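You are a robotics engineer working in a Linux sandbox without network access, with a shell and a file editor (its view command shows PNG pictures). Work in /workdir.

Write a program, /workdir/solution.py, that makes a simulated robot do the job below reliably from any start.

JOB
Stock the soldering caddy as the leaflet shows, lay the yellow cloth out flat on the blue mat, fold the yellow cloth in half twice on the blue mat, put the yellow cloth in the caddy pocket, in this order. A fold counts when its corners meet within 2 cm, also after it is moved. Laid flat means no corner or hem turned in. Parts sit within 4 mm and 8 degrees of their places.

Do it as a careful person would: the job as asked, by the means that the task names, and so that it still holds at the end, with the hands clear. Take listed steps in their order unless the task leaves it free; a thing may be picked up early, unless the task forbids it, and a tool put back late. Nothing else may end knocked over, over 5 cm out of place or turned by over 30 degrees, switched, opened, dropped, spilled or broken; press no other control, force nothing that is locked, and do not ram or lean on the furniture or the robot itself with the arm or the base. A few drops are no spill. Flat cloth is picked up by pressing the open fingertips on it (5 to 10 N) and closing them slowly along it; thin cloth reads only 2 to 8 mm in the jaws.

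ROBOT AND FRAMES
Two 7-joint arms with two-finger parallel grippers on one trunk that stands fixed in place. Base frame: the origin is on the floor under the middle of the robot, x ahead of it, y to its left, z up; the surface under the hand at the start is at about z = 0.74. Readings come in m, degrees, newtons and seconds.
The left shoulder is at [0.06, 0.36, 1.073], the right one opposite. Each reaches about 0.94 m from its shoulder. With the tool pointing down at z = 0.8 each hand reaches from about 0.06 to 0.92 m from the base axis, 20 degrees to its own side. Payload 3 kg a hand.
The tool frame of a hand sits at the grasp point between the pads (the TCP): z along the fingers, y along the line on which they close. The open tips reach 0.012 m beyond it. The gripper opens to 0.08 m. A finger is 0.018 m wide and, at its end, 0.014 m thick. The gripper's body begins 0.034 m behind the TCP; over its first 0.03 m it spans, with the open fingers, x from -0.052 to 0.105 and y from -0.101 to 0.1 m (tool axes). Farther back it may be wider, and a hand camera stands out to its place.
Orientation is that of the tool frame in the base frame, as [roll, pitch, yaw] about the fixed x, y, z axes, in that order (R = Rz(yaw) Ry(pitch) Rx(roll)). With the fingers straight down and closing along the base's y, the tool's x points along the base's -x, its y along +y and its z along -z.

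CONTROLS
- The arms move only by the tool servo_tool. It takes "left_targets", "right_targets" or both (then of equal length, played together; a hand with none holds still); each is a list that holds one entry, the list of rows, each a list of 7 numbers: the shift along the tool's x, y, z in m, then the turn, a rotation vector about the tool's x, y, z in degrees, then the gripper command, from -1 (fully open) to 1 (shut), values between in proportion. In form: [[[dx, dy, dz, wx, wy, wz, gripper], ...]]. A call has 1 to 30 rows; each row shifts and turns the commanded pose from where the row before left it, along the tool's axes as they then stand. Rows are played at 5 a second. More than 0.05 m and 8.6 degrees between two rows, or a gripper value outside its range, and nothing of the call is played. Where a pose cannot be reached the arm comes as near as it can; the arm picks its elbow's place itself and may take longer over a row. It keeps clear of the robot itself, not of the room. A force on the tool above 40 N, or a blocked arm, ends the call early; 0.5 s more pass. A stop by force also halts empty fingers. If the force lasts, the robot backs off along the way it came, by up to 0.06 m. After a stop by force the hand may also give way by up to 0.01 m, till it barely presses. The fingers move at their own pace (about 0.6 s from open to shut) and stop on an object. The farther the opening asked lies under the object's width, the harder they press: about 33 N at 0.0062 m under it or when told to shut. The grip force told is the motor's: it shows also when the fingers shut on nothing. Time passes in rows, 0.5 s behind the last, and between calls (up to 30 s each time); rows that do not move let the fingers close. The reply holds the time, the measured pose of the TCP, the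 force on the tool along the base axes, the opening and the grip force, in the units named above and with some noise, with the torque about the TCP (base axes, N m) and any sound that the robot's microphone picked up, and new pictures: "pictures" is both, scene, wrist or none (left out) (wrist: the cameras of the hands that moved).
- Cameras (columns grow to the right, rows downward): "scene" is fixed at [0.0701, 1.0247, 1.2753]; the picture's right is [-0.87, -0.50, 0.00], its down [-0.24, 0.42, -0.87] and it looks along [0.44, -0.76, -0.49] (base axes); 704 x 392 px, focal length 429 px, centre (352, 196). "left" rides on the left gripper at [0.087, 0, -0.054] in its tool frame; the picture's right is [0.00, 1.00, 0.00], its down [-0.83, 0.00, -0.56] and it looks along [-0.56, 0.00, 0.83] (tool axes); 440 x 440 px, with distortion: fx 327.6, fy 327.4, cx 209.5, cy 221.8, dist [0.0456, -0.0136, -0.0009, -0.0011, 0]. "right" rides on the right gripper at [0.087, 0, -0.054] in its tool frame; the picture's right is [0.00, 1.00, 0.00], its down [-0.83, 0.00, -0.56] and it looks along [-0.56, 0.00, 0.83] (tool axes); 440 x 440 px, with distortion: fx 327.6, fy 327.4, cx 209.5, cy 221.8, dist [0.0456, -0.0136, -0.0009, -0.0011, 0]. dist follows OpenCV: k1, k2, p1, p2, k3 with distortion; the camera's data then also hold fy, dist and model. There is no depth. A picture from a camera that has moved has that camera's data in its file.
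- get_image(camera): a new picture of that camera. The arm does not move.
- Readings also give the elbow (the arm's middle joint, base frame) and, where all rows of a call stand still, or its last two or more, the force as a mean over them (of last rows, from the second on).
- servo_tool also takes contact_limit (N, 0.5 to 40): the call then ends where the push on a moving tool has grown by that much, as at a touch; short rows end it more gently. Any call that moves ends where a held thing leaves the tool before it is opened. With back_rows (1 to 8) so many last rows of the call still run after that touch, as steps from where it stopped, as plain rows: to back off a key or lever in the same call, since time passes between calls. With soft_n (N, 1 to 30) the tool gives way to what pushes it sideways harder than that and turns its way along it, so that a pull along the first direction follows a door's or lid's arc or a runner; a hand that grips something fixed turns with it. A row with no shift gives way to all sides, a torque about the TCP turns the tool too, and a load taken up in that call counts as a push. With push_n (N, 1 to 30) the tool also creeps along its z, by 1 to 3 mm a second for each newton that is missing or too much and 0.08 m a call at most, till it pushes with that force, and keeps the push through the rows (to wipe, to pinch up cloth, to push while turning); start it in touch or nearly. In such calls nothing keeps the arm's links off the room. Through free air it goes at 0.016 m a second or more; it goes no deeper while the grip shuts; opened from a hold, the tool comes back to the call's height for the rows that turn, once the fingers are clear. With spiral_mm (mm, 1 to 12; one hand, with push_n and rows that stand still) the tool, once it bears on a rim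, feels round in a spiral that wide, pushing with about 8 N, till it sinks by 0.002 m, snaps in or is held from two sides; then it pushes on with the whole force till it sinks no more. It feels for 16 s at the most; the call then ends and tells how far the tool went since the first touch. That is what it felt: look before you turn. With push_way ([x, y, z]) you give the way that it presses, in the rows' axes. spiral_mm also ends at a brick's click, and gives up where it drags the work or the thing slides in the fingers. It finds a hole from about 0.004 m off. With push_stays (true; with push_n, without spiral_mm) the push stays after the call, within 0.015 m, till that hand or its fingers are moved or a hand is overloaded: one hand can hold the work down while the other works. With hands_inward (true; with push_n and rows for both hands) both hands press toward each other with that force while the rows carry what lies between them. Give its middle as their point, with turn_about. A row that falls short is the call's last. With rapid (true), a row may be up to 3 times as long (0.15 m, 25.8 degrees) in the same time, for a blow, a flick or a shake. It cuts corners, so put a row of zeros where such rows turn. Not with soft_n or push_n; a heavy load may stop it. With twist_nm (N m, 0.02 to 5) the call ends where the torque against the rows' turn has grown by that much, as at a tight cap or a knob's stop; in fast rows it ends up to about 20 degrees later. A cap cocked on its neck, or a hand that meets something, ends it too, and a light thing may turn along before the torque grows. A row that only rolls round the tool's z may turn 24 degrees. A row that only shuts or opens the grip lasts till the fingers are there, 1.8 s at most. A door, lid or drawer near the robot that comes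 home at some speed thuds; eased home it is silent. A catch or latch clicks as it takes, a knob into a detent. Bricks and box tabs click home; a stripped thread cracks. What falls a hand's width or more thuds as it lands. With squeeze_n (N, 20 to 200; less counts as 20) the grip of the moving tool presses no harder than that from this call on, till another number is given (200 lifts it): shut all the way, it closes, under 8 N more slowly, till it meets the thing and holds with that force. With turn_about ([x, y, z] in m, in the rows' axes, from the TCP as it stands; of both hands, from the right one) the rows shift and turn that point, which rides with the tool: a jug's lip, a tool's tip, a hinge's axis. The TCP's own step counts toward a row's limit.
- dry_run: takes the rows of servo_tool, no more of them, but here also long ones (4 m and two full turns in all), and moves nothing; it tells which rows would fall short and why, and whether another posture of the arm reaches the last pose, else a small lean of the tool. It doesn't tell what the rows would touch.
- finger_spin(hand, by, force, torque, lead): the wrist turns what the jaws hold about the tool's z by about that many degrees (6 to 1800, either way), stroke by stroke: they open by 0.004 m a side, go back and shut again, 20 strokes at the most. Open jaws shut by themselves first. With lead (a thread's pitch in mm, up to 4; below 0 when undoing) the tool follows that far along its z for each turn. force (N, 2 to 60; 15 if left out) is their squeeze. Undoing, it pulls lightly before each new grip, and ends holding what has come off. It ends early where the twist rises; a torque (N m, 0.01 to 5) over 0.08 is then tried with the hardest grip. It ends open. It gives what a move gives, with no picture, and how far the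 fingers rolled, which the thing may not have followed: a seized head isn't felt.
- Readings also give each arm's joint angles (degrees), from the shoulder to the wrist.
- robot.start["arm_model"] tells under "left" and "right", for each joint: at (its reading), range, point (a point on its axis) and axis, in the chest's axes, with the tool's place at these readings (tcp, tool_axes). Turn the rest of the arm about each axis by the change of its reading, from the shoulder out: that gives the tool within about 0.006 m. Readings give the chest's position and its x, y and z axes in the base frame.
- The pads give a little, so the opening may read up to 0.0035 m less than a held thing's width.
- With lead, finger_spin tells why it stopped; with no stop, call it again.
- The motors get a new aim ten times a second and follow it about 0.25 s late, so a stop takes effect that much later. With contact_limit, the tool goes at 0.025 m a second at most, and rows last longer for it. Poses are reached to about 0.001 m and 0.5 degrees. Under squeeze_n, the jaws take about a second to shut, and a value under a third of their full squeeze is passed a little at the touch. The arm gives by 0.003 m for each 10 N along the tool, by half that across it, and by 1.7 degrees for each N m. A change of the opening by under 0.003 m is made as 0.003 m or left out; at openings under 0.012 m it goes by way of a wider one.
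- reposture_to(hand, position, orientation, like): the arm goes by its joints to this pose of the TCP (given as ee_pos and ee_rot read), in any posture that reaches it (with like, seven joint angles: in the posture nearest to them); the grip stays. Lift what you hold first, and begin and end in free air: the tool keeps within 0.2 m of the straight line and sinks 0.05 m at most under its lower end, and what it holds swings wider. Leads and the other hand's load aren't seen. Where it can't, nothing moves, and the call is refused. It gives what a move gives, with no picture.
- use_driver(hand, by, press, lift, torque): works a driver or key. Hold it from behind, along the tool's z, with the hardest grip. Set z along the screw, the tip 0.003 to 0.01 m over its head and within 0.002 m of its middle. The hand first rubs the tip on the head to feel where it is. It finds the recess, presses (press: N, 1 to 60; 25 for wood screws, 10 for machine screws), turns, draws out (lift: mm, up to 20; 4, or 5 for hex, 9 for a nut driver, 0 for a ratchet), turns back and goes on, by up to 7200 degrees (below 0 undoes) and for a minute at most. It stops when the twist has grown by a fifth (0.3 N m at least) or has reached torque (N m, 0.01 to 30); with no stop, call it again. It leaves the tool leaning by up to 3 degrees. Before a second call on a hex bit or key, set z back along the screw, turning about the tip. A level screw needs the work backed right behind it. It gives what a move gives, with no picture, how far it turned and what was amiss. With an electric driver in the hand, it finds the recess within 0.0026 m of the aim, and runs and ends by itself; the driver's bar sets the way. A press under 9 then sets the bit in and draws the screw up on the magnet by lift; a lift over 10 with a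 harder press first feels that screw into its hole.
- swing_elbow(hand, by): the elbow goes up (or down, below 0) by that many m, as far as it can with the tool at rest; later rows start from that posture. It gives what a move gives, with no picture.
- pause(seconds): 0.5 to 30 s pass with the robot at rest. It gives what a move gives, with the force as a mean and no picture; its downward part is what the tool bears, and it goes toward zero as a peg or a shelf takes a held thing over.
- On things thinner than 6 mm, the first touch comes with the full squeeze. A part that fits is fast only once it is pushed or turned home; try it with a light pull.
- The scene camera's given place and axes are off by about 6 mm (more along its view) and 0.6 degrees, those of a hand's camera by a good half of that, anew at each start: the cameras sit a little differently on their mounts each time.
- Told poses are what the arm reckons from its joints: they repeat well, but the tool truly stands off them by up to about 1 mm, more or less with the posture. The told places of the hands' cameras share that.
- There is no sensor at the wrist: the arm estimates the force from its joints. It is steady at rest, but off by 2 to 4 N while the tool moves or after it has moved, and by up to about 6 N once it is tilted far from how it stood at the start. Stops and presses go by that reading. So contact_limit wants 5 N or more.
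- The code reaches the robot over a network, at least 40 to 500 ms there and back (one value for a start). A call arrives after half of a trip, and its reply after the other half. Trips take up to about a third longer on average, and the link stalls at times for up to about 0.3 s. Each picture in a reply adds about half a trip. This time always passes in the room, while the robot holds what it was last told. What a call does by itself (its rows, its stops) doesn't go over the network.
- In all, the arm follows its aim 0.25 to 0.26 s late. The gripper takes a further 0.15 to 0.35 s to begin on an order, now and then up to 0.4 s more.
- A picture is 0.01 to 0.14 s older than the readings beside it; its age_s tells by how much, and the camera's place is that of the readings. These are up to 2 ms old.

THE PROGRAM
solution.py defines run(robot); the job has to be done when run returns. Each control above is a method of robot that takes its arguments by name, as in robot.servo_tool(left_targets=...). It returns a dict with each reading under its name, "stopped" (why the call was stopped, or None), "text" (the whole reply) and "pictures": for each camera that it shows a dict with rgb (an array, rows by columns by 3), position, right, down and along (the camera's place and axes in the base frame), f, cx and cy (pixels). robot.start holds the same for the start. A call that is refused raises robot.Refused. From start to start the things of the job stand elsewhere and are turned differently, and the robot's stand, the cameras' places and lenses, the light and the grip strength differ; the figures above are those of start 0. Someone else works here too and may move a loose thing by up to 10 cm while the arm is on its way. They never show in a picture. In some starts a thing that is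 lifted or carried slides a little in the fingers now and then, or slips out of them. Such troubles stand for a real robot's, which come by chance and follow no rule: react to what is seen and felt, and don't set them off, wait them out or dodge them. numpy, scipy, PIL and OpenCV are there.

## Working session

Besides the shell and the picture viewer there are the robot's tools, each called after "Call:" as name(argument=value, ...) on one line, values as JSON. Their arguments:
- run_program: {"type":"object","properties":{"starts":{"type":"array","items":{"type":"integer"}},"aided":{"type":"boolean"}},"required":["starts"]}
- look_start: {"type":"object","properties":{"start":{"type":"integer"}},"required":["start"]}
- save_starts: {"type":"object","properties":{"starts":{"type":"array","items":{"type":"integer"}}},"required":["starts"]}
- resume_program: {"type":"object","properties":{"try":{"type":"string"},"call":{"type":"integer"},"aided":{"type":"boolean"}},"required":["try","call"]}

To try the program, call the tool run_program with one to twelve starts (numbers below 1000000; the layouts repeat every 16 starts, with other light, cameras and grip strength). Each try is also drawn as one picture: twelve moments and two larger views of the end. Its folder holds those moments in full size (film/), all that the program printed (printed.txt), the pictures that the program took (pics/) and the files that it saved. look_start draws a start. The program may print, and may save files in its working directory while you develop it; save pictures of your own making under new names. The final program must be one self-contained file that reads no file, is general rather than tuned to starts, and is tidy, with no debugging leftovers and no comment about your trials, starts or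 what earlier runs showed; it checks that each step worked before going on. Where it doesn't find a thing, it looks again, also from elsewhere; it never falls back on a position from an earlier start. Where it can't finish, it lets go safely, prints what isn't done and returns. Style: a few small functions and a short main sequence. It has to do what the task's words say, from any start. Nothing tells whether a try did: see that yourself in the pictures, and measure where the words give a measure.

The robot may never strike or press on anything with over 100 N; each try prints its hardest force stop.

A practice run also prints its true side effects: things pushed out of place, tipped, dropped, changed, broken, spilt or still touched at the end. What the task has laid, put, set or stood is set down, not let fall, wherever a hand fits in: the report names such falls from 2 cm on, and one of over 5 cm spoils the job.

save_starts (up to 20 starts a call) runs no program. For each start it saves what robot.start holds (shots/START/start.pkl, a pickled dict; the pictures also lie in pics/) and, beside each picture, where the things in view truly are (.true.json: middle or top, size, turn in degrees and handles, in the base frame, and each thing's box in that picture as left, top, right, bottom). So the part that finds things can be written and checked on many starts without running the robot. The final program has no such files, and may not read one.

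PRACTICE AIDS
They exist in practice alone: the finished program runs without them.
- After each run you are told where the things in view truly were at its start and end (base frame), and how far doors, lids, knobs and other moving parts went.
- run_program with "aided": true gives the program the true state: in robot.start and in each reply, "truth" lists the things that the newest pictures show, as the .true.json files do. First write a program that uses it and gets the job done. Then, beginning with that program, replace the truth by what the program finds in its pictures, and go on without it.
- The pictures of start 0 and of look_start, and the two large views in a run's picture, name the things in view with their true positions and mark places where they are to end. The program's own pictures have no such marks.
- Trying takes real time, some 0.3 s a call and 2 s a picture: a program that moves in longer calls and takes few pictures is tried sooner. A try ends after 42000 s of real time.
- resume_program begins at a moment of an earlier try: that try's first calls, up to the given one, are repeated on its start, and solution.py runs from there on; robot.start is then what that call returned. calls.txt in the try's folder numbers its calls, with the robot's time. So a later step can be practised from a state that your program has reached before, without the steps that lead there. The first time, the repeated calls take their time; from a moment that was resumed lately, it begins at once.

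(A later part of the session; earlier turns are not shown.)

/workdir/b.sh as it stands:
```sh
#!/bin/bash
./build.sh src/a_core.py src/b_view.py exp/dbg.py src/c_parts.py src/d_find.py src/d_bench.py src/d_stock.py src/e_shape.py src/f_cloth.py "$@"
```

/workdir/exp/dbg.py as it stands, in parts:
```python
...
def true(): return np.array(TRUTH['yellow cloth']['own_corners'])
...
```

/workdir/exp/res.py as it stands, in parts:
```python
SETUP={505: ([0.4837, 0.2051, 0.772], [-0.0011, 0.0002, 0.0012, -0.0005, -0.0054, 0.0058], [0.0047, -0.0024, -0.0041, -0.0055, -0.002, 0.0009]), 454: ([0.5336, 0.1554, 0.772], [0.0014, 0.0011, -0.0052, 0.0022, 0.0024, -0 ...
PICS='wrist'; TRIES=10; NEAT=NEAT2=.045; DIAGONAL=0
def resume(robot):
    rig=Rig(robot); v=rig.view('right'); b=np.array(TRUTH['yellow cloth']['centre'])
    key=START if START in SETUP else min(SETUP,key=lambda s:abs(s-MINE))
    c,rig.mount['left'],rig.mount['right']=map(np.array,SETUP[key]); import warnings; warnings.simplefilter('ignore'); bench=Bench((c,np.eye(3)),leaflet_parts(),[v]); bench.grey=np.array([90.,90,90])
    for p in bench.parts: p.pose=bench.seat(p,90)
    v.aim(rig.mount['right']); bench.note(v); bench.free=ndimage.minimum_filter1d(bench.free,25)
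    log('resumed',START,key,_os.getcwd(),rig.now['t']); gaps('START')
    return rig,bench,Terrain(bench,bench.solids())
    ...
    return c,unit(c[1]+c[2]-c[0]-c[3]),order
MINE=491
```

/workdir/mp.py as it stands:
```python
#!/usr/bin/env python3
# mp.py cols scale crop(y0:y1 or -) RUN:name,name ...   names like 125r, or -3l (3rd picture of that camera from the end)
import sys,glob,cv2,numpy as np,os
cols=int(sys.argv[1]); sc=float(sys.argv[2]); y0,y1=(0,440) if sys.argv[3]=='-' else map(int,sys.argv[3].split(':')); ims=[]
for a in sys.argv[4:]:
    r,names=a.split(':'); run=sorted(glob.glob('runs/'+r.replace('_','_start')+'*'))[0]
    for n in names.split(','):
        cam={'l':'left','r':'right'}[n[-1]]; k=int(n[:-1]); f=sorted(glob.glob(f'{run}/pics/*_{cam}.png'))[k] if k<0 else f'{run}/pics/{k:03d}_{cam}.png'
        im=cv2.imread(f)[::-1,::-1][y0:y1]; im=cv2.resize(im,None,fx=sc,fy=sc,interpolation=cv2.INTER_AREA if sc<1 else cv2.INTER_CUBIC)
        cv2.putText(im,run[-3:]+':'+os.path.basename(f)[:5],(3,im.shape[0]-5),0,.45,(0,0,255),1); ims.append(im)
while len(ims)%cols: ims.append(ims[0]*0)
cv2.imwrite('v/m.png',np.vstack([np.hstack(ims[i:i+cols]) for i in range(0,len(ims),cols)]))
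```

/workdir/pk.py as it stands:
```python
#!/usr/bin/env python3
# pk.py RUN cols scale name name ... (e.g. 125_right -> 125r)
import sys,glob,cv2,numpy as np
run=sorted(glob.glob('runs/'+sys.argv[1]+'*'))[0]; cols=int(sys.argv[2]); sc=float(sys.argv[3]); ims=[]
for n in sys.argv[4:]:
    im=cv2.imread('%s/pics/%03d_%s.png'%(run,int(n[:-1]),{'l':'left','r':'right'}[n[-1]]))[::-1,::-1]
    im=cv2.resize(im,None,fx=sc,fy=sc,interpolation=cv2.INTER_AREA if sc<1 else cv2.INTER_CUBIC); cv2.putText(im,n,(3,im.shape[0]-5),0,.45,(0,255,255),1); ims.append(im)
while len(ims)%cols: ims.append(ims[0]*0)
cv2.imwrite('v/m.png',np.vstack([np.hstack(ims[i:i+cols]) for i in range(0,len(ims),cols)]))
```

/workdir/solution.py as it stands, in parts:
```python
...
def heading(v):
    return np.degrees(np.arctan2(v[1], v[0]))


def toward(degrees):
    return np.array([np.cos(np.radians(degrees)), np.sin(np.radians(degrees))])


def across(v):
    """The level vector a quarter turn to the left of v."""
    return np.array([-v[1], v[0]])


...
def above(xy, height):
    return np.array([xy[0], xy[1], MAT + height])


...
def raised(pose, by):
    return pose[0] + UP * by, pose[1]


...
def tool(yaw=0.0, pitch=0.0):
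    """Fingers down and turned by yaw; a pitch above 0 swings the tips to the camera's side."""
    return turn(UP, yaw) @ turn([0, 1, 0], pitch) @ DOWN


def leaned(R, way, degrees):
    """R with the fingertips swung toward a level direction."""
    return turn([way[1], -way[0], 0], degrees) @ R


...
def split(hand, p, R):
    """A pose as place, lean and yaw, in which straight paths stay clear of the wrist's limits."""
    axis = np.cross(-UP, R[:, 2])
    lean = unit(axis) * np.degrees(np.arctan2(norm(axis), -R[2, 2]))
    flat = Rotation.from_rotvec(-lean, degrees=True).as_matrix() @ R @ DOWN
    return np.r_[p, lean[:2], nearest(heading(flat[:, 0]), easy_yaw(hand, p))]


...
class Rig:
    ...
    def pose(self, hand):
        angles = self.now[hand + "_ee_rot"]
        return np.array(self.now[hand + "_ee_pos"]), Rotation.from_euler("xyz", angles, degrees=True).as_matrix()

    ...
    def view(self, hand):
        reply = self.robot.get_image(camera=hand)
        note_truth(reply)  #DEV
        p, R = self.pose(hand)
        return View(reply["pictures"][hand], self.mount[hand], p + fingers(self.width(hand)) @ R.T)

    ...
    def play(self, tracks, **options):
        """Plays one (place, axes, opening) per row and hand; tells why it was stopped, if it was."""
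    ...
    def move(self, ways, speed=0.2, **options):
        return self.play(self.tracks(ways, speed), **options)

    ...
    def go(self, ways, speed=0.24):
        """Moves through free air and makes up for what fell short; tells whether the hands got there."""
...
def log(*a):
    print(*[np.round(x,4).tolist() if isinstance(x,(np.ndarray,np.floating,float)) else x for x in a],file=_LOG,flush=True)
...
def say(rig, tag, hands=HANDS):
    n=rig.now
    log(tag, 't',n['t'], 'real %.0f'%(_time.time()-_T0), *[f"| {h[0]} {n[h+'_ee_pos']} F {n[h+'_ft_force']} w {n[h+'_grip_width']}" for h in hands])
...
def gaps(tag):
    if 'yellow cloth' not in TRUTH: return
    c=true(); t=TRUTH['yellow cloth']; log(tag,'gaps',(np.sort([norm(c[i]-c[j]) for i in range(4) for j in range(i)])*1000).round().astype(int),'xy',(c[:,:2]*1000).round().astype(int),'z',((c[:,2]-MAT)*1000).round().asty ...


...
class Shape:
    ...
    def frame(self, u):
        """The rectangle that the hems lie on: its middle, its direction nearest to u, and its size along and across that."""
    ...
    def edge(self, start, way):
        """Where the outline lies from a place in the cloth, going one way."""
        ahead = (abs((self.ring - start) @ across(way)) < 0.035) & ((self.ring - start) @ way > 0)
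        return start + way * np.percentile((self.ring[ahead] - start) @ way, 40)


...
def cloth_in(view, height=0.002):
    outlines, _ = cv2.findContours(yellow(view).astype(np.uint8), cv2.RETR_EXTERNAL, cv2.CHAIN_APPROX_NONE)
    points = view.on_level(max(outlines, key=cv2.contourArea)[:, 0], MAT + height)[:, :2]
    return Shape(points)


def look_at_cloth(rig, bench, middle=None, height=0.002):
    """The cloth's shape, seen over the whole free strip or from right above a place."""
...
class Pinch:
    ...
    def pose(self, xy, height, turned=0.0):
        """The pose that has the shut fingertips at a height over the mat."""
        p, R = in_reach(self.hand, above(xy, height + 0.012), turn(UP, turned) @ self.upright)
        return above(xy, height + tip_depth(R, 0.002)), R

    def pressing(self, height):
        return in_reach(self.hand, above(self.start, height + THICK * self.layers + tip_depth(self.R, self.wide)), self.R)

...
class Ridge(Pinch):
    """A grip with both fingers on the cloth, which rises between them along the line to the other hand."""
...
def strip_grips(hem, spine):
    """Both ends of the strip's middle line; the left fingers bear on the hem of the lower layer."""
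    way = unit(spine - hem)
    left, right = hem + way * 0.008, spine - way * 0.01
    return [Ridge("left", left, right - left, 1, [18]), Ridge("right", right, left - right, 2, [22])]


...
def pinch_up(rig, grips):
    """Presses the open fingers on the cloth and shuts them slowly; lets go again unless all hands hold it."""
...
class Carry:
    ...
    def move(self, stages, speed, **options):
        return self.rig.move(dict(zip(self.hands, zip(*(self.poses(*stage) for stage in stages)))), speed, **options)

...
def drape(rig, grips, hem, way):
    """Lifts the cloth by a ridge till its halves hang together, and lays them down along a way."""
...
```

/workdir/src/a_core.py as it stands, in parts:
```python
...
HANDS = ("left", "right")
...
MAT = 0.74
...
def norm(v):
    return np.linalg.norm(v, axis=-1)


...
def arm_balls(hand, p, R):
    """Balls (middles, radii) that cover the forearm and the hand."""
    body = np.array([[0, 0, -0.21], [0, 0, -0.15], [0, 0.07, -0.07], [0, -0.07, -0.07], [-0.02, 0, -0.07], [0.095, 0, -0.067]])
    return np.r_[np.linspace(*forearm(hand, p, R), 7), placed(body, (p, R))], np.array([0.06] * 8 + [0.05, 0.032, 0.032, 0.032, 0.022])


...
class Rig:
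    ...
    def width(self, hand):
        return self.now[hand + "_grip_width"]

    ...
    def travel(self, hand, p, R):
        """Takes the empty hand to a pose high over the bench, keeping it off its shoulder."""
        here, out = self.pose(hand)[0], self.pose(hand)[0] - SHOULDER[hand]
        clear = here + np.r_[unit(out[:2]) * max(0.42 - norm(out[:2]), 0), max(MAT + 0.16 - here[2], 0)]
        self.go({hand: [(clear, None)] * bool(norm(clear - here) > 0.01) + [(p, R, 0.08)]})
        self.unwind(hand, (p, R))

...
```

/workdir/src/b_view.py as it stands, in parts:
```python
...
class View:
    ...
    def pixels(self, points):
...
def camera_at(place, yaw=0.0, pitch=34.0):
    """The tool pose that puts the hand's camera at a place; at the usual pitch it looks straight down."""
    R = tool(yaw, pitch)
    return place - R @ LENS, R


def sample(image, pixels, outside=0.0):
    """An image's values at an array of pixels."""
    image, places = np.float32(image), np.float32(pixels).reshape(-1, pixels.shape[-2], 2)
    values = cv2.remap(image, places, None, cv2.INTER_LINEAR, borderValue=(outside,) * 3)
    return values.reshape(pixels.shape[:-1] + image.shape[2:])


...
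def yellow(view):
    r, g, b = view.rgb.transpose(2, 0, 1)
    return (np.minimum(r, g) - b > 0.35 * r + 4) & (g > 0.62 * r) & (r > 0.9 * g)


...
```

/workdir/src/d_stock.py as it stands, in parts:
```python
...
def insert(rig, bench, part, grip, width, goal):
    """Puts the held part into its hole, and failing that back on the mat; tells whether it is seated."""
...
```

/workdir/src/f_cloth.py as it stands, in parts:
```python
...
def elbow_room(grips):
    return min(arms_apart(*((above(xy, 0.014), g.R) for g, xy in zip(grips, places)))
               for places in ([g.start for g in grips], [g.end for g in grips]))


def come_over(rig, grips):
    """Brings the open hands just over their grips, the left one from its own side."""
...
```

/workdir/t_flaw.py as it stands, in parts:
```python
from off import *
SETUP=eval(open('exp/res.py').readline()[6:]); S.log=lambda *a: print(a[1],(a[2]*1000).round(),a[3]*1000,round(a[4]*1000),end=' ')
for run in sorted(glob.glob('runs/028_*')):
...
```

View /workdir/v/m.png

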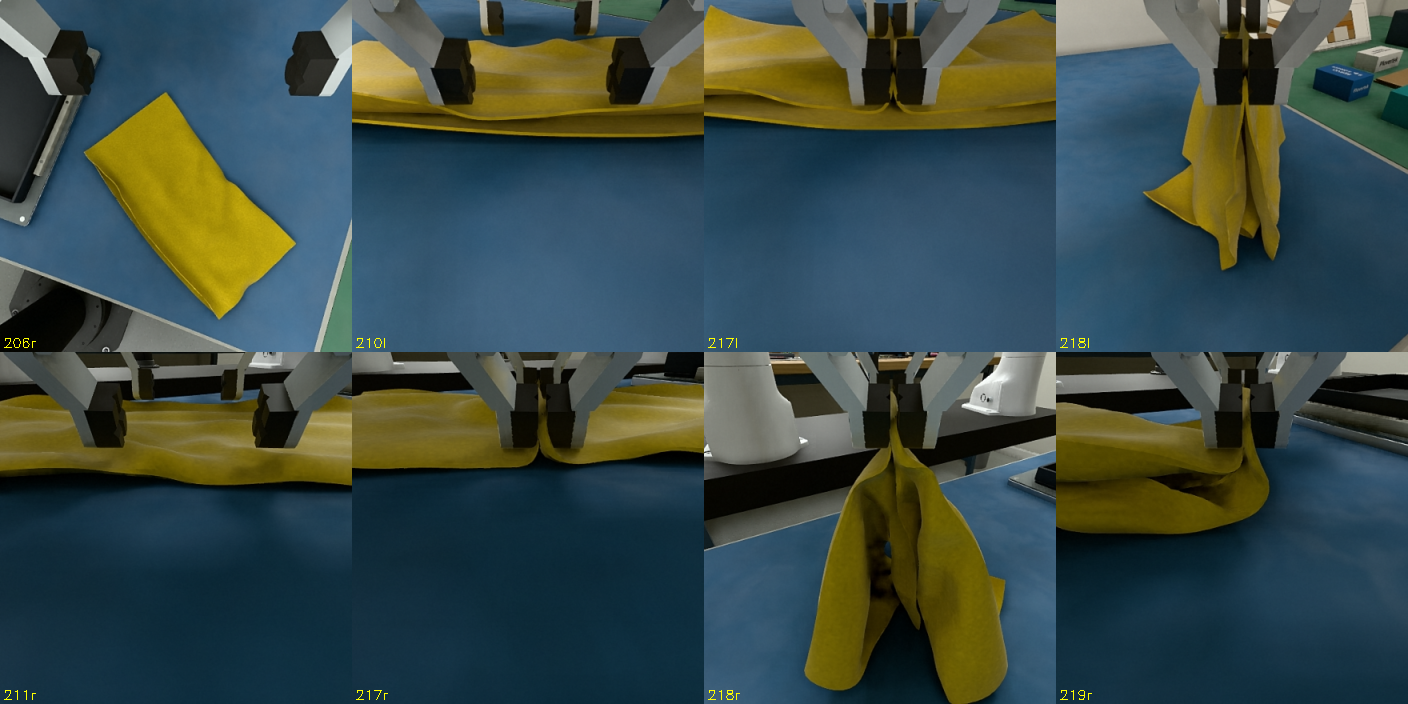

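```bash
cd /workdir && python3 - <<'E'
import re,glob
s=open('exp/res.py').read()
tab={}
for f in glob.glob('runs/033_start*/log.txt'):
    for l in open(f):
        if l.startswith('SETUP'): _,k,v=l.split(' ',2); tab[int(k)]=eval(v)
s=s.replace("PICS='wrist'","SETUP.update(%r)\nPICS='wrist'"%tab,1).replace('MINE=491','MINE=525')
open('exp/res.py','w').write(s); print(sorted(tab))
E
cat > exp/r4.py <<'E'
SAME=0; HOW='crimp'
def edge_pose(inward,lean,xy,h,back=.009):
    R=leaned(tool(heading(inward)),inward,lean); return above(xy,h)-R@[back,0,.012],R
def squeeze(rig,grips,wide,h=.006):
    rig.play({g.hand:[g.pose(g.point,h)+(o,) for o in np.r_[wide,np.arange(wide-.007,.012,-.007),.012,0,0,0,0]] for g in grips},pictures=PICS)
    say(rig,'squeezed',[g.hand for g in grips]); gaps('squeezed')
def loosen(rig,hands,wide,up=.002):
    rig.play({h:[(*raised(rig.pose(h),up),o) for o in (.015,.03,wide,wide,wide)] for h in hands},pictures=PICS)
def run(robot):
    rig,bench,terrain=resume(robot)
    shape=cloth_in(rig.view('right'),.004); middle,u,size=shape.frame(toward(60)); v=across(u); log(middle,u,size)
    hem,spine=shape.edge(middle,v),shape.edge(middle,-v); grips=strip_grips(hem,spine); L,R=grips
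    if HOW=='crimp':
        watch=edge_pose(-v,18,hem+v*.075,.012)
        rig.go({'right':[R.pressing(.12)+(R.wide,)]}); rig.go({'left':[raised(watch,.1)+(.08,),watch]})
        if not pinch_up(rig,[R]): return
        rig.view('left'); gaps('spine')
        for s in (.04,.07):
            loosen(rig,['right'],.05); g=Ridge('right',spine+v*s,v,2,[22]); rig.move({'right':[g.pose(g.point,.007)]},.06); squeeze(rig,[g],.05); rig.view('left')
        p=rig.pose('right'); rig.move({'right':[raised(p,.015)]*2},.05); rig.view('left'); rig.move({'right':[raised(p,.003)]*2},.05)
        loosen(rig,['right'],.05); rig.view('left')
        grips=[Ridge('left',hem-v*.016,-v,2,[18]),Ridge('right',spine+v*.014,v,2,[22])]
        rig.move({g.hand:[g.pose(g.point,.007)+(.06,)] for g in grips[1:]},.06); rig.move({g.hand:[g.pose(g.point,.007)+(.06,)] for g in grips[:1]},.06,pictures=PICS)
        squeeze(rig,grips,.06)
    drape(rig,grips,middle,u)
    shape=look_at_cloth(rig,bench,middle+u*.07,.006); gaps('TWICE'); say(rig,'END')
E
./b.sh exp/res.py exp/r4.py && cat t_res.py | head -30 && python3 -c "import ast;ast.parse(open('solution.py').read())"
```

```text
[515, 520, 525, 528, 533, 538, 545, 548, 551, 562, 566, 575]
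1642 solution.py
# smoke test of a resume experiment
from fake import *
s=491; r=Fake(s,[]); f='runs/028_start491/pics/123_right.png'
r.get_image=lambda camera:{'pictures':{camera:shot(f)}}
del r.start['truth']; r.n.pop('truth')
S.TRUTH['yellow cloth']={'own_corners':[[.38,-.08,.741],[.67,-.08,.741],[.67,-.37,.741],[.38,-.37,.741]],'lies_open':1,'top_z':.75,'centre':[.5,-.2,.74]}
S.run(r); print(r.calls,r.n['t']); print('\n'.join(l[:150] for l in open('/tmp/off/log.txt').read().split('\n') if 'gaps' not in l and 'close' not in l)[-1500:])
```

```bash
cd /workdir && cat fake.py | head -40; sed -i "s/s=491; r=Fake(s,\[\]); f='runs\/028_start491\/pics\/123_right.png'/s=491; r=Fake(s,[]); f='runs\/033_start525\/pics\/178_right.png'/" t_res.py && timeout 300 python3 t_res.py
```

```text
# smoke test: a robot that only integrates rows and hands out saved pictures
from off import *
import pickle
from scipy.spatial.transform import Rotation as Ro
class Fake:
    class Refused(Exception): pass
    def __init__(s,start,files):
        s.start=pickle.load(open(f'/workdir/shots/{start%16}/start.pkl','rb')); s.start['truth']=list(start_truth(start).values()); s.n=dict(s.start); s.files=list(files); s.calls=0
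    def servo_tool(s,**k):
        s.calls+=1; n=dict(s.n)
        for h in('left','right'):
            if h+'_targets' in k:
                rows=k[h+'_targets'][0]; assert 1<=len(rows)<=30,len(rows)
                p=np.array(n[h+'_ee_pos']); R=Ro.from_euler('xyz',n[h+'_ee_rot'],degrees=True)
                for r in rows:
                    assert np.linalg.norm(r[:3])<=.05 and np.linalg.norm(r[3:6])<=8.6,r
                    p=p+R.apply(r[:3]); R=R*Ro.from_rotvec(r[3:6],degrees=True); assert p[2]>.750,p
                n[h+'_ee_pos']=p.round(4).tolist(); n[h+'_ee_rot']=R.as_euler('xyz',degrees=True).round(2).tolist(); n[h+'_grip_width']=max(.002,(1-r[6])*.04)
        if 'left_targets' in k and 'right_targets' in k: assert len(k['left_targets'][0])==len(k['right_targets'][0])
        n['text']=''; n['t']=round(n['t']+len(rows)/5+.7,1); s.n=n; return n
    def reposture_to(s,**k): return s.n
    def dry_run(s,**k): return {'text':'every row is in reach'}
    def get_image(s,camera):
        if s.n[camera+'_ee_pos'][2]>1.1 and len(s.files)>1 or not hasattr(s,'f'): s.f=s.files.pop(0)
        return {'pictures':{camera:shot(s.f)}}
if __name__=='__main__':
    r=Fake(49,[f'runs/010_start49/pics/{k:03d}_right.png' for k in (80,89,97,97,97)])
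    S.corner_below=lambda rig,hand,way,outward: rig.pose(hand)[0][:2]+way*.07+outward*.018
    S.note_truth(r.start); S.run(r); print(r.calls,r.n['t']); print(open('/tmp/off/log.txt').read()[-1500:])
25 58.7
resumed 0 525 /workdir 0.0
[0.5083, -0.2706] [0.5274, 0.8496] [0.2868, 0.1452]
pinched Ridge 2 stretch [0.09] t 17.2 real 1 | r [0.5483, -0.2954, 0.7675] F [0.0, 0.0, 0.0] w 0.002
squeezed t 23.1 real 1 | r [0.5228, -0.2796, 0.7605] F [0.0, 0.0, 0.0] w 0.002
squeezed t 29.0 real 1 | r [0.4973, -0.2638, 0.7605] F [0.0, 0.0, 0.0] w 0.002
squeezed t 40.4 real 1 | l [0.4587, -0.2398, 0.7602] F [0.0, 0.0, 0.0] w 0.002 | r [0.5449, -0.2933, 0.7605] F [0.0, 0.0, 0.0] w 0.002
END t 58.7 real 1 | l [0.5298, 0.3401, 1.02] F [0.0, 0.0, 0.0] w 0.08 | r [0.5936, -0.1935, 1.0215] F [0.0, 0.0, 0.0] w 0.08
```

Call:
resume_program(try="033_start525", call=142, aided=true)

```text
start 525: the program ran to its end; ended at 482 s after 33 calls; force stops 0; side effects: none; picture: runs/034_start525/film.png
truly, at the start (base frame, m): cleaner bottle middle [0.745, 0.403, 0.76], turned 88.0 degrees; flux bottle middle [0.685, 0.239, 0.78], turned 94.0 degrees; solder paste jar middle [0.537, 0.326, 0.772], turned -156.0 degrees; solder tube middle [0.42, 0.435, 0.779], turned 99.0 degrees; tip tinner pot middle [0.505, 0.386, 0.767], turned -90.0 degrees; solder mask bottle middle [0.614, 0.414, 0.786], turned 162.0 degrees; swab box middle [0.432, 0.38, 0.788], turned -47.0 degrees; braid box middle [0.441, 0.32, 0.776], turned -90.0 degrees; yellow cloth middle [0.567, -0.191, 0.759], its own corners [[0.673, -0.179, 0.741], [0.602, -0.247, 0.741], [0.518, -0.182, 0.741], [0.623, -0.124, 0.755]], 27% lying open; blue mat top [0.745, 0.095, 0.74], turned 90.0 degrees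; caddy pocket top [0.535, 0.041, 0.754], turned -90.0 degrees; soldering caddy middle [0.535, 0.104, 0.761], turned -90.0 degrees; caddy board middle [0.535, 0.17, 0.75], turned -90.0 degrees; caddy leaflet middle [0.871, 0.167, 0.873], turned -91.0 degrees
truly, at the end (base frame, m): cleaner bottle middle [0.745, 0.403, 0.76], turned 88.0 degrees; flux bottle middle [0.685, 0.239, 0.78], turned 94.0 degrees; solder paste jar middle [0.537, 0.326, 0.772], turned -156.0 degrees; tip tinner pot middle [0.505, 0.386, 0.767], turned -90.0 degrees; solder mask bottle middle [0.614, 0.414, 0.786], turned 162.0 degrees; swab box middle [0.432, 0.38, 0.788], turned -47.0 degrees; braid box middle [0.441, 0.32, 0.776], turned -90.0 degrees; yellow cloth middle [0.554, -0.208, 0.747], its own corners [[0.46, -0.232, 0.746], [0.471, -0.243, 0.747], [0.465, -0.266, 0.741], [0.503, -0.214, 0.741]], 26% lying open; blue mat top [0.745, 0.095, 0.74], turned 90.0 degrees; caddy pocket top [0.535, 0.041, 0.754], turned -90.0 degrees; soldering caddy middle [0.535, 0.104, 0.761], turned -90.0 degrees; caddy board middle [0.535, 0.17, 0.75], turned -90.0 degrees; caddy leaflet middle [0.871, 0.167, 0.873], turned -91.0 degrees
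truly, parts that move: brown carton left wall turns from 90 (shut) to 0 (open) degrees: 2 at the start, 2 to 2 on the way, 2 at the end
```

```bash
cd /workdir; cut -c1-220 runs/034_start525/log.txt; ls runs/034_start525/pics | grep png | tail -32 | tr '\n' ' '
```

```text
resumed 525 525 /workdir/runs/034_start525 381.1
START gaps [4, 5, 292, 293, 293, 293] xy [[377, -366], [380, -367], [524, -113], [524, -112]] z [9, 5, 7, 11] top 28 open 0.48
[0.508, -0.2707] [0.5284, 0.849] [0.2873, 0.1452]
pinched Ridge 2 stretch [0.09] t 406.2 real 1759 | r [0.5446, -0.293, 0.7569] F [2.5, 0.2, 6.0] w 0.0045
spine gaps [2, 7, 282, 283, 289, 289] xy [[393, -371], [394, -371], [531, -117], [531, -124]] z [7, 5, 8, 9] top 45 open 0.42
squeezed t 419.6 real 1842 | r [0.5227, -0.2801, 0.7611] F [1.1, -0.8, 2.2] w 0.0034
squeezed gaps [3, 4, 278, 279, 280, 281] xy [[401, -366], [403, -366], [530, -116], [528, -118]] z [7, 5, 7, 10] top 32 open 0.41
squeezed t 437.4 real 1939 | r [0.4981, -0.2639, 0.7609] F [1.2, 0.4, 2.1] w 0.0034
squeezed gaps [4, 7, 265, 267, 271, 272] xy [[403, -357], [406, -357], [530, -116], [525, -120]] z [7, 5, 7, 10] top 25 open 0.4
squeezed t 455.1 real 2074 | l [0.458, -0.2404, 0.7605] F [1.5, 0.4, 0.2] w 0.0039 | r [0.5455, -0.2933, 0.7611] F [0.6, 1.4, 3.4] w 0.0042
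squeezed gaps [6, 33, 231, 233, 259, 261] xy [[405, -344], [403, -345], [531, -118], [509, -138]] z [10, 4, 7, 22] top 36 open 0.39
hanging gaps [21, 48, 61, 70, 72, 111] xy [[399, -321], [434, -297], [450, -288], [484, -250]] z [35, 12, 1, 35] top 158 open 0.12
down gaps [16, 24, 36, 43, 47, 64] xy [[460, -232], [471, -243], [465, -266], [503, -215]] z [10, 6, 1, 1] top 42 open 0.23
close [[0.46, -0.232, 0.746], [0.471, -0.243, 0.747], [0.465, -0.266, 0.741], [0.503, -0.214, 0.741]] open 0.26 top 0.772 
TWICE gaps [16, 25, 35, 44, 47, 64] xy [[460, -232], [471, -243], [465, -266], [503, -214]] z [6, 7, 1, 1] top 32 open 0.26
END t 481.8 real 2222 | l [0.531, 0.3404, 1.0197] F [0.3, 0.7, 0.7] w 0.0798 | r [0.5936, -0.1945, 1.0213] F [-0.4, 1.4, -0.3] w 0.0798
179_right.png 180_right.png 181_right.png 188_right.png 189_left.png 190_right.png 192_right.png 194_left.png 195_right.png 197_right.png 198_left.png 200_left.png 202_right.png 204_left.png 206_left.png 207_left.png 207_right.png 208_left.png 208_right.png 209_left.png 209_right.png 210_left.png 210_right.png 211_left.png 211_right.png 216_right.png 
```

```bash
cd /workdir && ./pk.py 034_start525 5 0.68 189l 194l 198l 200l 204l 206l 207l 208l 209l 216r 190r 195r 202r 207r 208r
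```

```text
(no output)
```

View /workdir/v/m.png

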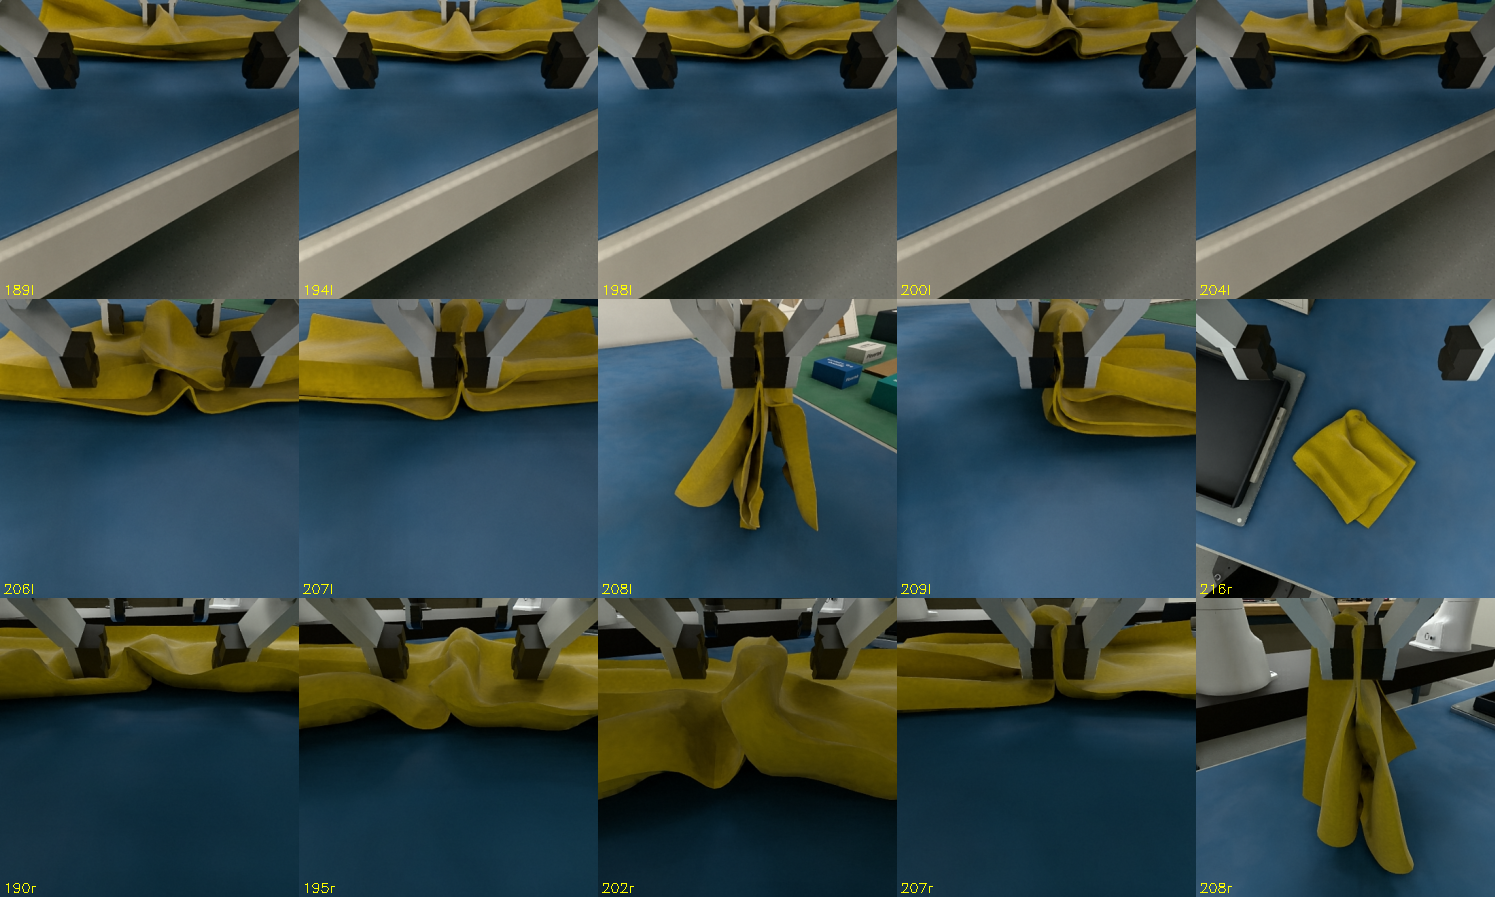

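```bash
cd /workdir
cat > exp/r5.py <<'E'
SAME=0; HOW='hold'; BACK=.013; RETURN=.008; DEEP=.04
def hem_seen(view,point,way,sides=(-.02,.02)):
    steps=np.arange(-.03,.03,.0004); out=[]
    for s in sides:
        pts=np.array([above(point+across(way)*s+way*k,.001) for k in steps]); out.append(steps[np.argmax(sample(yellow(view),view.pixels(pts))>.5)])
    return np.array(out)
def run(robot):
    rig,bench,terrain=resume(robot)
    shape=cloth_in(rig.view('right'),.004); middle,u,size=shape.frame(toward(60)); v=across(u); log(middle,u,size)
    hem,spine=shape.edge(middle,v),shape.edge(middle,-v)
    L,R=grips=[Ridge('left',hem-v*.007,spine-hem,1,[22]),Ridge('right',spine+v*DEEP,hem-spine,2,[22])]; log('room',elbow_room(grips))
    come_over(rig,grips); log('hem',hem_seen(rig.view('left'),hem,-v))
    p,S=rig.pose('right'); rig.play({'right':[(p-np.r_[v,0]*BACK*s,S,R.wide) for s in np.clip(np.arange(-5,8)/5,0,1)]},push_n=5,squeeze_n=200); say(rig,'held back'); gaps('held')
    off=hem_seen(rig.view('left'),hem,-v); log('hem',off); p,S=rig.pose('left'); want=hem-v*(off.max()+.003)
    edge=p+S@[.009,0,.012]; rig.move({'left':[(p+np.r_[v*((want-edge[:2])@v),-.002],S)]*2},.03)
    P={h:rig.pose(h) for h in HANDS}
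    rig.play({h:[(*P[h],R.wide)]*6 for h in HANDS},push_n=7,pictures=PICS); say(rig,'pressed')
    for lo,back in ((.03,0),(.014,RETURN)):
      for attempt in range(3):
        wide=min(R.wide,max(rig.width(h) for h in HANDS)); op=np.r_[wide,np.arange(wide-.0045,lo+.001,-.0045),lo,lo]; P={h:rig.pose(h) for h in HANDS}
        stop=rig.play({h:[(P[h][0]+np.r_[v,0]*back*s*(h=='right')*(attempt==0),P[h][1],o) for s,o in zip(np.linspace(0,1,len(op)),op)] for h in HANDS},push_n=7,pictures=PICS); gaps('closing')
        if not stop or max(rig.width(h) for h in HANDS)<lo+.006: break
    rig.play({h:[(*raised(rig.pose(h),.001),0)]*4 for h in HANDS},pictures=PICS); say(rig,'ridge'); gaps('ridge')
    drape(rig,grips,middle,u); gaps('TWICE')
    rig.travel('left',rig.pose('left')[0]+[-.05,.25,.15],tool(-60)); rig.travel('right',*camera_at(above(middle+u*.07,.3),20,28)); rig.view('right'); say(rig,'END')
E
./b.sh exp/res.py exp/r5.py && timeout 300 python3 t_res.py
```

```text
1641 solution.py
15 38.5
resumed 0 525 /workdir 0.0
[0.5083, -0.2706] [0.5274, 0.8496] [0.2868, 0.1452]
room 0.0358
hem [0.0016, 0.0012]
held back t 13.4 real 1 | l [0.4511, -0.2351, 0.7645] F [0.0, 0.0, 0.0] w 0.053 | r [0.5338, -0.2865, 0.7665] F [0.0, 0.0, 0.0] w 0.053
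hem [0.0016, 0.0012]
pressed t 16.4 real 1 | l [0.4523, -0.2358, 0.7625] F [0.0, 0.0, 0.0] w 0.053 | r [0.5338, -0.2865, 0.7665] F [0.0, 0.0, 0.0] w 0.053
ridge t 21.9 real 1 | l [0.4523, -0.2358, 0.7635] F [0.0, 0.0, 0.0] w 0.002 | r [0.527, -0.2823, 0.7675] F [0.0, 0.0, 0.0] w 0.002
END t 38.5 real 1 | l [0.4977, 0.1262, 0.9665] F [0.0, 0.0, 0.0] w 0.08 | r [0.5936, -0.1935, 0.9515] F [0.0, 0.0, 0.0] w 0.08
```

```bash
cd /workdir && cat > /tmp/t.py <<'E'
import sys; sys.path.insert(0,'/workdir')
from off import *
m=np.array([.508,-.2707]); v=S.across(np.array([.5284,.849])); hem,spine=m+v*.0726,m-v*.0726
for deep in (.04,.033,.026,.01):
  for ll,lr in ((22,22),(24,24),(10,24),(24,10)):
    g=[S.Ridge('left',hem-v*.007,spine-hem,1,[ll]),S.Ridge('right',spine+v*deep,hem-spine,2,[lr])]
    (a,r),(b,s)=[S.arm_balls(x.hand,S.above(x.start,.014),x.R) for x in g]; d=S.norm(a[:,None]-b)-r[:,None]-s
    print(deep,ll,lr,round(d.min(),3),np.unravel_index(d.argmin(),d.shape))
E
python3 /tmp/t.py
```

```text
0.04 22 22 0.05 (np.int64(11), np.int64(11))
0.04 24 24 0.055 (np.int64(11), np.int64(11))
0.04 10 24 0.037 (np.int64(7), np.int64(5))
0.04 24 10 0.037 (np.int64(11), np.int64(11))
0.033 22 22 0.057 (np.int64(11), np.int64(11))
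0.033 24 24 0.062 (np.int64(11), np.int64(11))
0.033 10 24 0.041 (np.int64(7), np.int64(5))
0.033 24 10 0.044 (np.int64(11), np.int64(11))
0.026 22 22 0.064 (np.int64(11), np.int64(11))
0.026 24 24 0.069 (np.int64(11), np.int64(11))
0.026 10 24 0.046 (np.int64(7), np.int64(5))
0.026 24 10 0.051 (np.int64(11), np.int64(11))
0.01 22 22 0.08 (np.int64(11), np.int64(11))
0.01 24 24 0.085 (np.int64(11), np.int64(11))
0.01 10 24 0.057 (np.int64(7), np.int64(5))
0.01 24 10 0.066 (np.int64(7), np.int64(5))
```

```bash
cd /workdir && sed -i 's/DEEP=.04$/DEEP=.03/; s/\[22\]/[24]/g' exp/r5.py && ./b.sh exp/res.py exp/r5.py && timeout 300 python3 t_res.py | grep room
```

```text
1641 solution.py
room 0.0509
```

Call:
resume_program(try="033_start525", call=142, aided=true)

```text
start 525: the program ran to its end; ended at 435 s after 21 calls; force stops 0; side effects: none; picture: runs/035_start525/film.png
truly, at the start (base frame, m): cleaner bottle middle [0.745, 0.403, 0.76], turned 88.0 degrees; flux bottle middle [0.685, 0.239, 0.78], turned 94.0 degrees; solder paste jar middle [0.537, 0.326, 0.772], turned -156.0 degrees; solder tube middle [0.42, 0.435, 0.779], turned 99.0 degrees; tip tinner pot middle [0.505, 0.386, 0.767], turned -90.0 degrees; solder mask bottle middle [0.614, 0.414, 0.786], turned 162.0 degrees; swab box middle [0.432, 0.38, 0.788], turned -47.0 degrees; braid box middle [0.441, 0.32, 0.776], turned -90.0 degrees; yellow cloth middle [0.567, -0.191, 0.759], its own corners [[0.673, -0.179, 0.741], [0.602, -0.247, 0.741], [0.518, -0.182, 0.741], [0.623, -0.124, 0.755]], 27% lying open; blue mat top [0.745, 0.095, 0.74], turned 90.0 degrees; caddy pocket top [0.535, 0.041, 0.754], turned -90.0 degrees; soldering caddy middle [0.535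, 0.104, 0.761], turned -90.0 degrees; caddy board middle [0.535, 0.17, 0.75], turned -90.0 degrees; caddy leaflet middle [0.871, 0.167, 0.873], turned -91.0 degrees
truly, at the end (base frame, m): cleaner bottle middle [0.745, 0.403, 0.76], turned 88.0 degrees; flux bottle middle [0.685, 0.239, 0.78], turned 94.0 degrees; solder paste jar middle [0.537, 0.326, 0.772], turned -156.0 degrees; tip tinner pot middle [0.505, 0.386, 0.767], turned -90.0 degrees; solder mask bottle middle [0.614, 0.414, 0.786], turned 162.0 degrees; swab box middle [0.432, 0.38, 0.788], turned -47.0 degrees; braid box middle [0.441, 0.32, 0.776], turned -90.0 degrees; yellow cloth middle [0.559, -0.221, 0.75], its own corners [[0.469, -0.237, 0.76], [0.496, -0.289, 0.741], [0.472, -0.273, 0.741], [0.485, -0.224, 0.741]], 25% lying open; blue mat top [0.745, 0.095, 0.74], turned 90.0 degrees; caddy pocket top [0.535, 0.041, 0.754], turned -90.0 degrees; soldering caddy middle [0.535, 0.104, 0.761], turned -90.0 degrees; caddy board middle [0.535, 0.17, 0.75], turned -90.0 degrees; caddy leaflet middle [0.871, 0.167, 0.873], turned -91.0 degrees
```

```bash
cd /workdir; cut -c1-220 runs/035_start525/log.txt; ls runs/035_start525/pics | grep png | tail -22 | tr '\n' ' '
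```

```text
resumed 525 525 /workdir/runs/035_start525 381.1
START gaps [4, 5, 292, 293, 293, 293] xy [[377, -366], [380, -367], [524, -113], [524, -112]] z [9, 5, 7, 11] top 28 open 0.48
[0.5085, -0.271] [0.527, 0.8499] [0.2871, 0.1453]
room 0.0514
hem [0.002, 0.006]
held back t 395.9 real 63 | l [0.4504, -0.2361, 0.7658] F [-0.3, 0.6, -0.7] w 0.0526 | r [0.5383, -0.2897, 0.7568] F [-0.5, 0.9, 6.5] w 0.0532
held gaps [3, 4, 291, 291, 292, 292] xy [[379, -365], [380, -367], [524, -113], [523, -112]] z [8, 6, 7, 11] top 19 open 0.49
hem [0.0024, 0.006]
pressed t 399.5 real 105 | l [0.4588, -0.2417, 0.7574] F [-2.1, 0.0, 5.9] w 0.0524 | r [0.5383, -0.2897, 0.7567] F [-2.0, 0.8, 10.8] w 0.0532
closing gaps [10, 13, 269, 279, 281, 291] xy [[387, -358], [384, -368], [525, -113], [518, -123]] z [7, 7, 7, 12] top 23 open 0.48
closing gaps [15, 19, 258, 272, 276, 289] xy [[392, -355], [391, -370], [528, -115], [516, -129]] z [8, 7, 7, 13] top 29 open 0.45
ridge t 412.4 real 249 | l [0.4604, -0.2415, 0.7573] F [1.6, 0.9, 4.9] w 0.0014 | r [0.5316, -0.2856, 0.7572] F [1.9, -0.5, 4.3] w 0.0039
ridge gaps [27, 37, 230, 255, 263, 288] xy [[396, -334], [395, -371], [530, -117], [510, -134]] z [6, 8, 7, 14] top 27 open 0.43
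hanging gaps [22, 32, 53, 74, 79, 88] xy [[419, -330], [485, -301], [478, -280], [464, -254]] z [18, 1, 1, 14] top 154 open 0.13
down gaps [29, 29, 45, 51, 65, 66] xy [[470, -234], [496, -289], [472, -273], [485, -224]] z [24, 2, 1, 1] top 37 open 0.23
TWICE gaps [28, 29, 41, 51, 62, 66] xy [[469, -237], [496, -289], [472, -273], [485, -224]] z [20, 1, 1, 1] top 37 open 0.25
  unwind left [-2.9, -0.2, 31.0, 135.7, 0.6, 44.2, -32.8] [-2.8, -0.2, 30.9, 135.6, 0.4, 44.5, -32.5]
END t 434.8 real 420 | l [0.4992, 0.1247, 0.967] F [-0.4, -0.1, 0.1] w 0.0801 | r [0.5927, -0.1949, 0.9503] F [-0.2, 0.7, -1.1] w 0.0778
180_right.png 181_right.png 182_right.png 186_left.png 188_left.png 190_left.png 190_right.png 191_left.png 191_right.png 193_left.png 193_right.png 194_left.png 194_right.png 195_left.png 195_right.png 196_left.png 196_right.png 197_left.png 197_right.png 198_left.png 198_right.png 203_right.png 
```

```bash
cd /workdir && ./mp.py 3 1.1 0:220 035_525:186l,188l,190l,191l,193l,194l,190r,193r,194r
```

```text
(no output)
```

View /workdir/v/m.png

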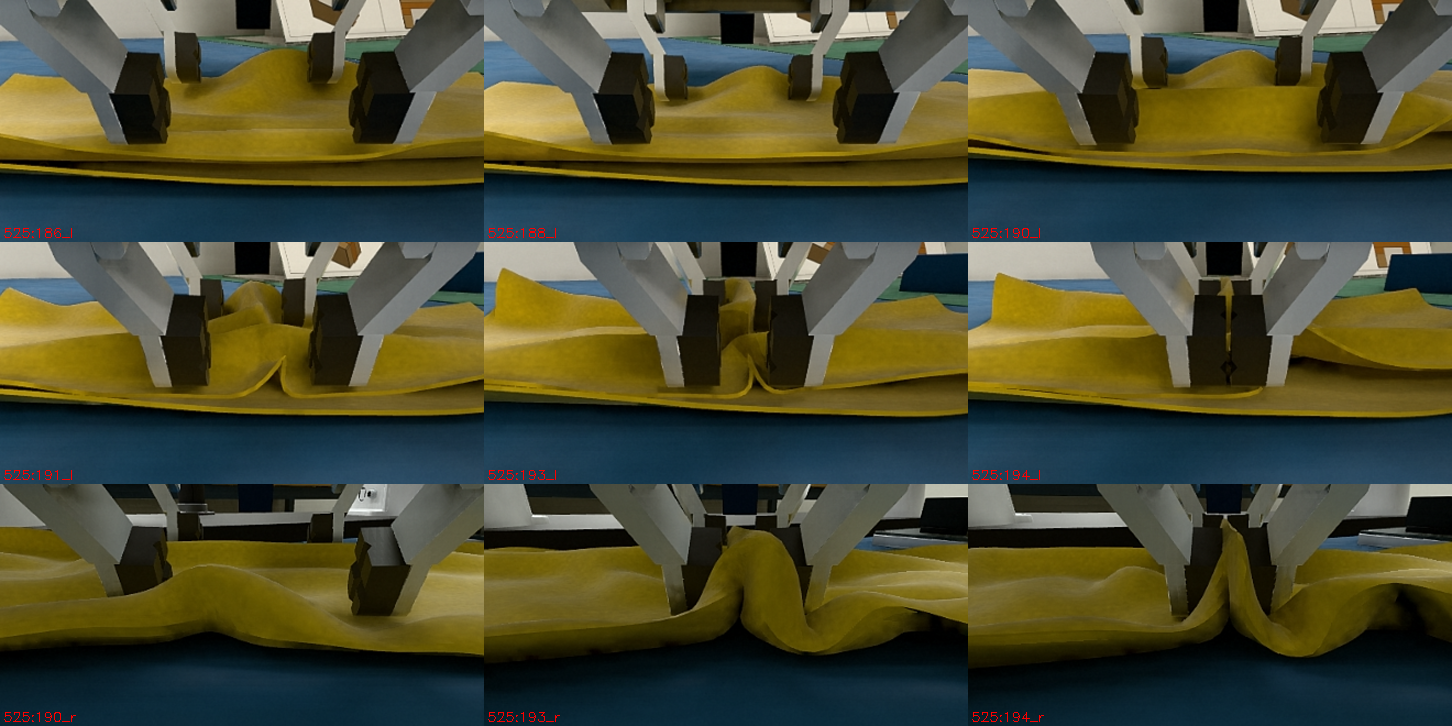

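```bash
cd /workdir
cat > exp/r6.py <<'E'
SAME=0; OVER=.008; DRAG=.013; T1,T2=6,22; MORE=0.0
def tip_pose(inward,lean,xy,h):
    R=leaned(tool(heading(inward)),inward,lean); return above(xy,h)-R@[0,0,.012],R
def run(robot):
    rig,bench,terrain=resume(robot)
    shape=cloth_in(rig.view('right'),.003); middle,u,size=shape.frame(toward(60)); v=across(u); log(middle,u,size)
    c=true()[:,:2]; middle=middle+u*((c.mean(0)-middle)@u); log('true middle',middle)
    hem,spine=shape.edge(middle,v),shape.edge(middle,-v)
    L,R=grips=[Ridge('left',hem-v*(.009-OVER),spine-hem,2,[T1]),Ridge('right',spine+v*.012,hem-spine,2,[24])]; log('room',elbow_room(grips))
    L.start=L.end=L.point+v*.012*np.sin(np.radians(T1))
    come_over(rig,grips); P={h:rig.pose(h) for h in HANDS}; tip=(P['left'][0]+P['left'][1]@[0,0,.012]); log('tip',tip,hem)
    def step(ss,**k):
        P={h:rig.pose(h) for h in HANDS}; tip=(P['left'][0]+P['left'][1]@[0,0,.012])
        return rig.play({'left':[tip_pose(-v,t,tip[:2]-v*s,tip[2]-MAT)+(o,) for s,t,o in ss],'right':[P['right']+(o,) for s,t,o in ss]},push_n=7,squeeze_n=200,pictures=PICS)
    W=R.wide
    step([(0,T1,W)]*6); say(rig,'pressed')
    step([(DRAG*s,T1,W) for s in np.clip(np.arange(0,8)/5,0,1)]); say(rig,'dragged'); gaps('dragged')
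    step([(0,T1+(T2-T1)*s,W) for s in np.clip(np.arange(0,9)/5,0,1)]); say(rig,'tipped')
    L.R=L.upright=leaned(tool(L.yaw),-v,T2)
    for lo in (.03,.014):
      for attempt in range(3):
        wide=min(W,max(rig.width(h) for h in HANDS)); op=np.r_[wide,np.arange(wide-.0045,lo+.001,-.0045),lo,lo]
        stop=step([(MORE*s,T2,o) for s,o in zip(np.linspace(0,1,len(op)),op)]); gaps('closing')
        if not stop or max(rig.width(h) for h in HANDS)<lo+.006: break
    rig.play({h:[(*raised(rig.pose(h),.001),0)]*4 for h in HANDS},pictures=PICS); say(rig,'ridge'); gaps('ridge')
    drape(rig,grips,middle,u); gaps('TWICE')
    rig.travel('left',rig.pose('left')[0]+[.0,.25,.15],tool(-60)); rig.travel('right',*camera_at(above(middle+u*.07,.3),20,28)); rig.view('right'); say(rig,'END')
E
./b.sh exp/res.py exp/r6.py && timeout 300 python3 t_res.py | cut -c1-150
```

```text
1643 solution.py
15 38.9
resumed 0 525 /workdir 0.0
[0.5083, -0.2706] [0.5264, 0.8502] [0.2876, 0.1458]
true middle [0.5334, -0.2302]
room 0.0499
tip [0.4717, -0.192, 0.753] [0.4708, -0.1914]
pressed t 12.0 real 0 | l [0.4706, -0.1913, 0.7649] F [0.0, 0.0, 0.0] w 0.053 | r [0.5816, -0.2601, 0.7666] F [0.0, 0.0, 0.0] w 0.053
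dragged t 14.3 real 0 | l [0.4817, -0.1981, 0.7649] F [0.0, 0.0, 0.0] w 0.053 | r [0.5816, -0.2601, 0.7666] F [0.0, 0.0, 0.0] w 0.053
tipped t 16.8 real 0 | l [0.4789, -0.1964, 0.7641] F [0.0, 0.0, 0.0] w 0.053 | r [0.5816, -0.2601, 0.7666] F [0.0, 0.0, 0.0] w 0.053
ridge t 22.3 real 0 | l [0.4789, -0.1964, 0.7651] F [0.0, 0.0, 0.0] w 0.002 | r [0.5816, -0.2601, 0.7676] F [0.0, 0.0, 0.0] w 0.002
END t 38.9 real 0 | l [0.5586, 0.1753, 0.9665] F [0.0, 0.0, 0.0] w 0.08 | r [0.6186, -0.1531, 0.9515] F [0.0, 0.0, 0.0] w 0.08
```

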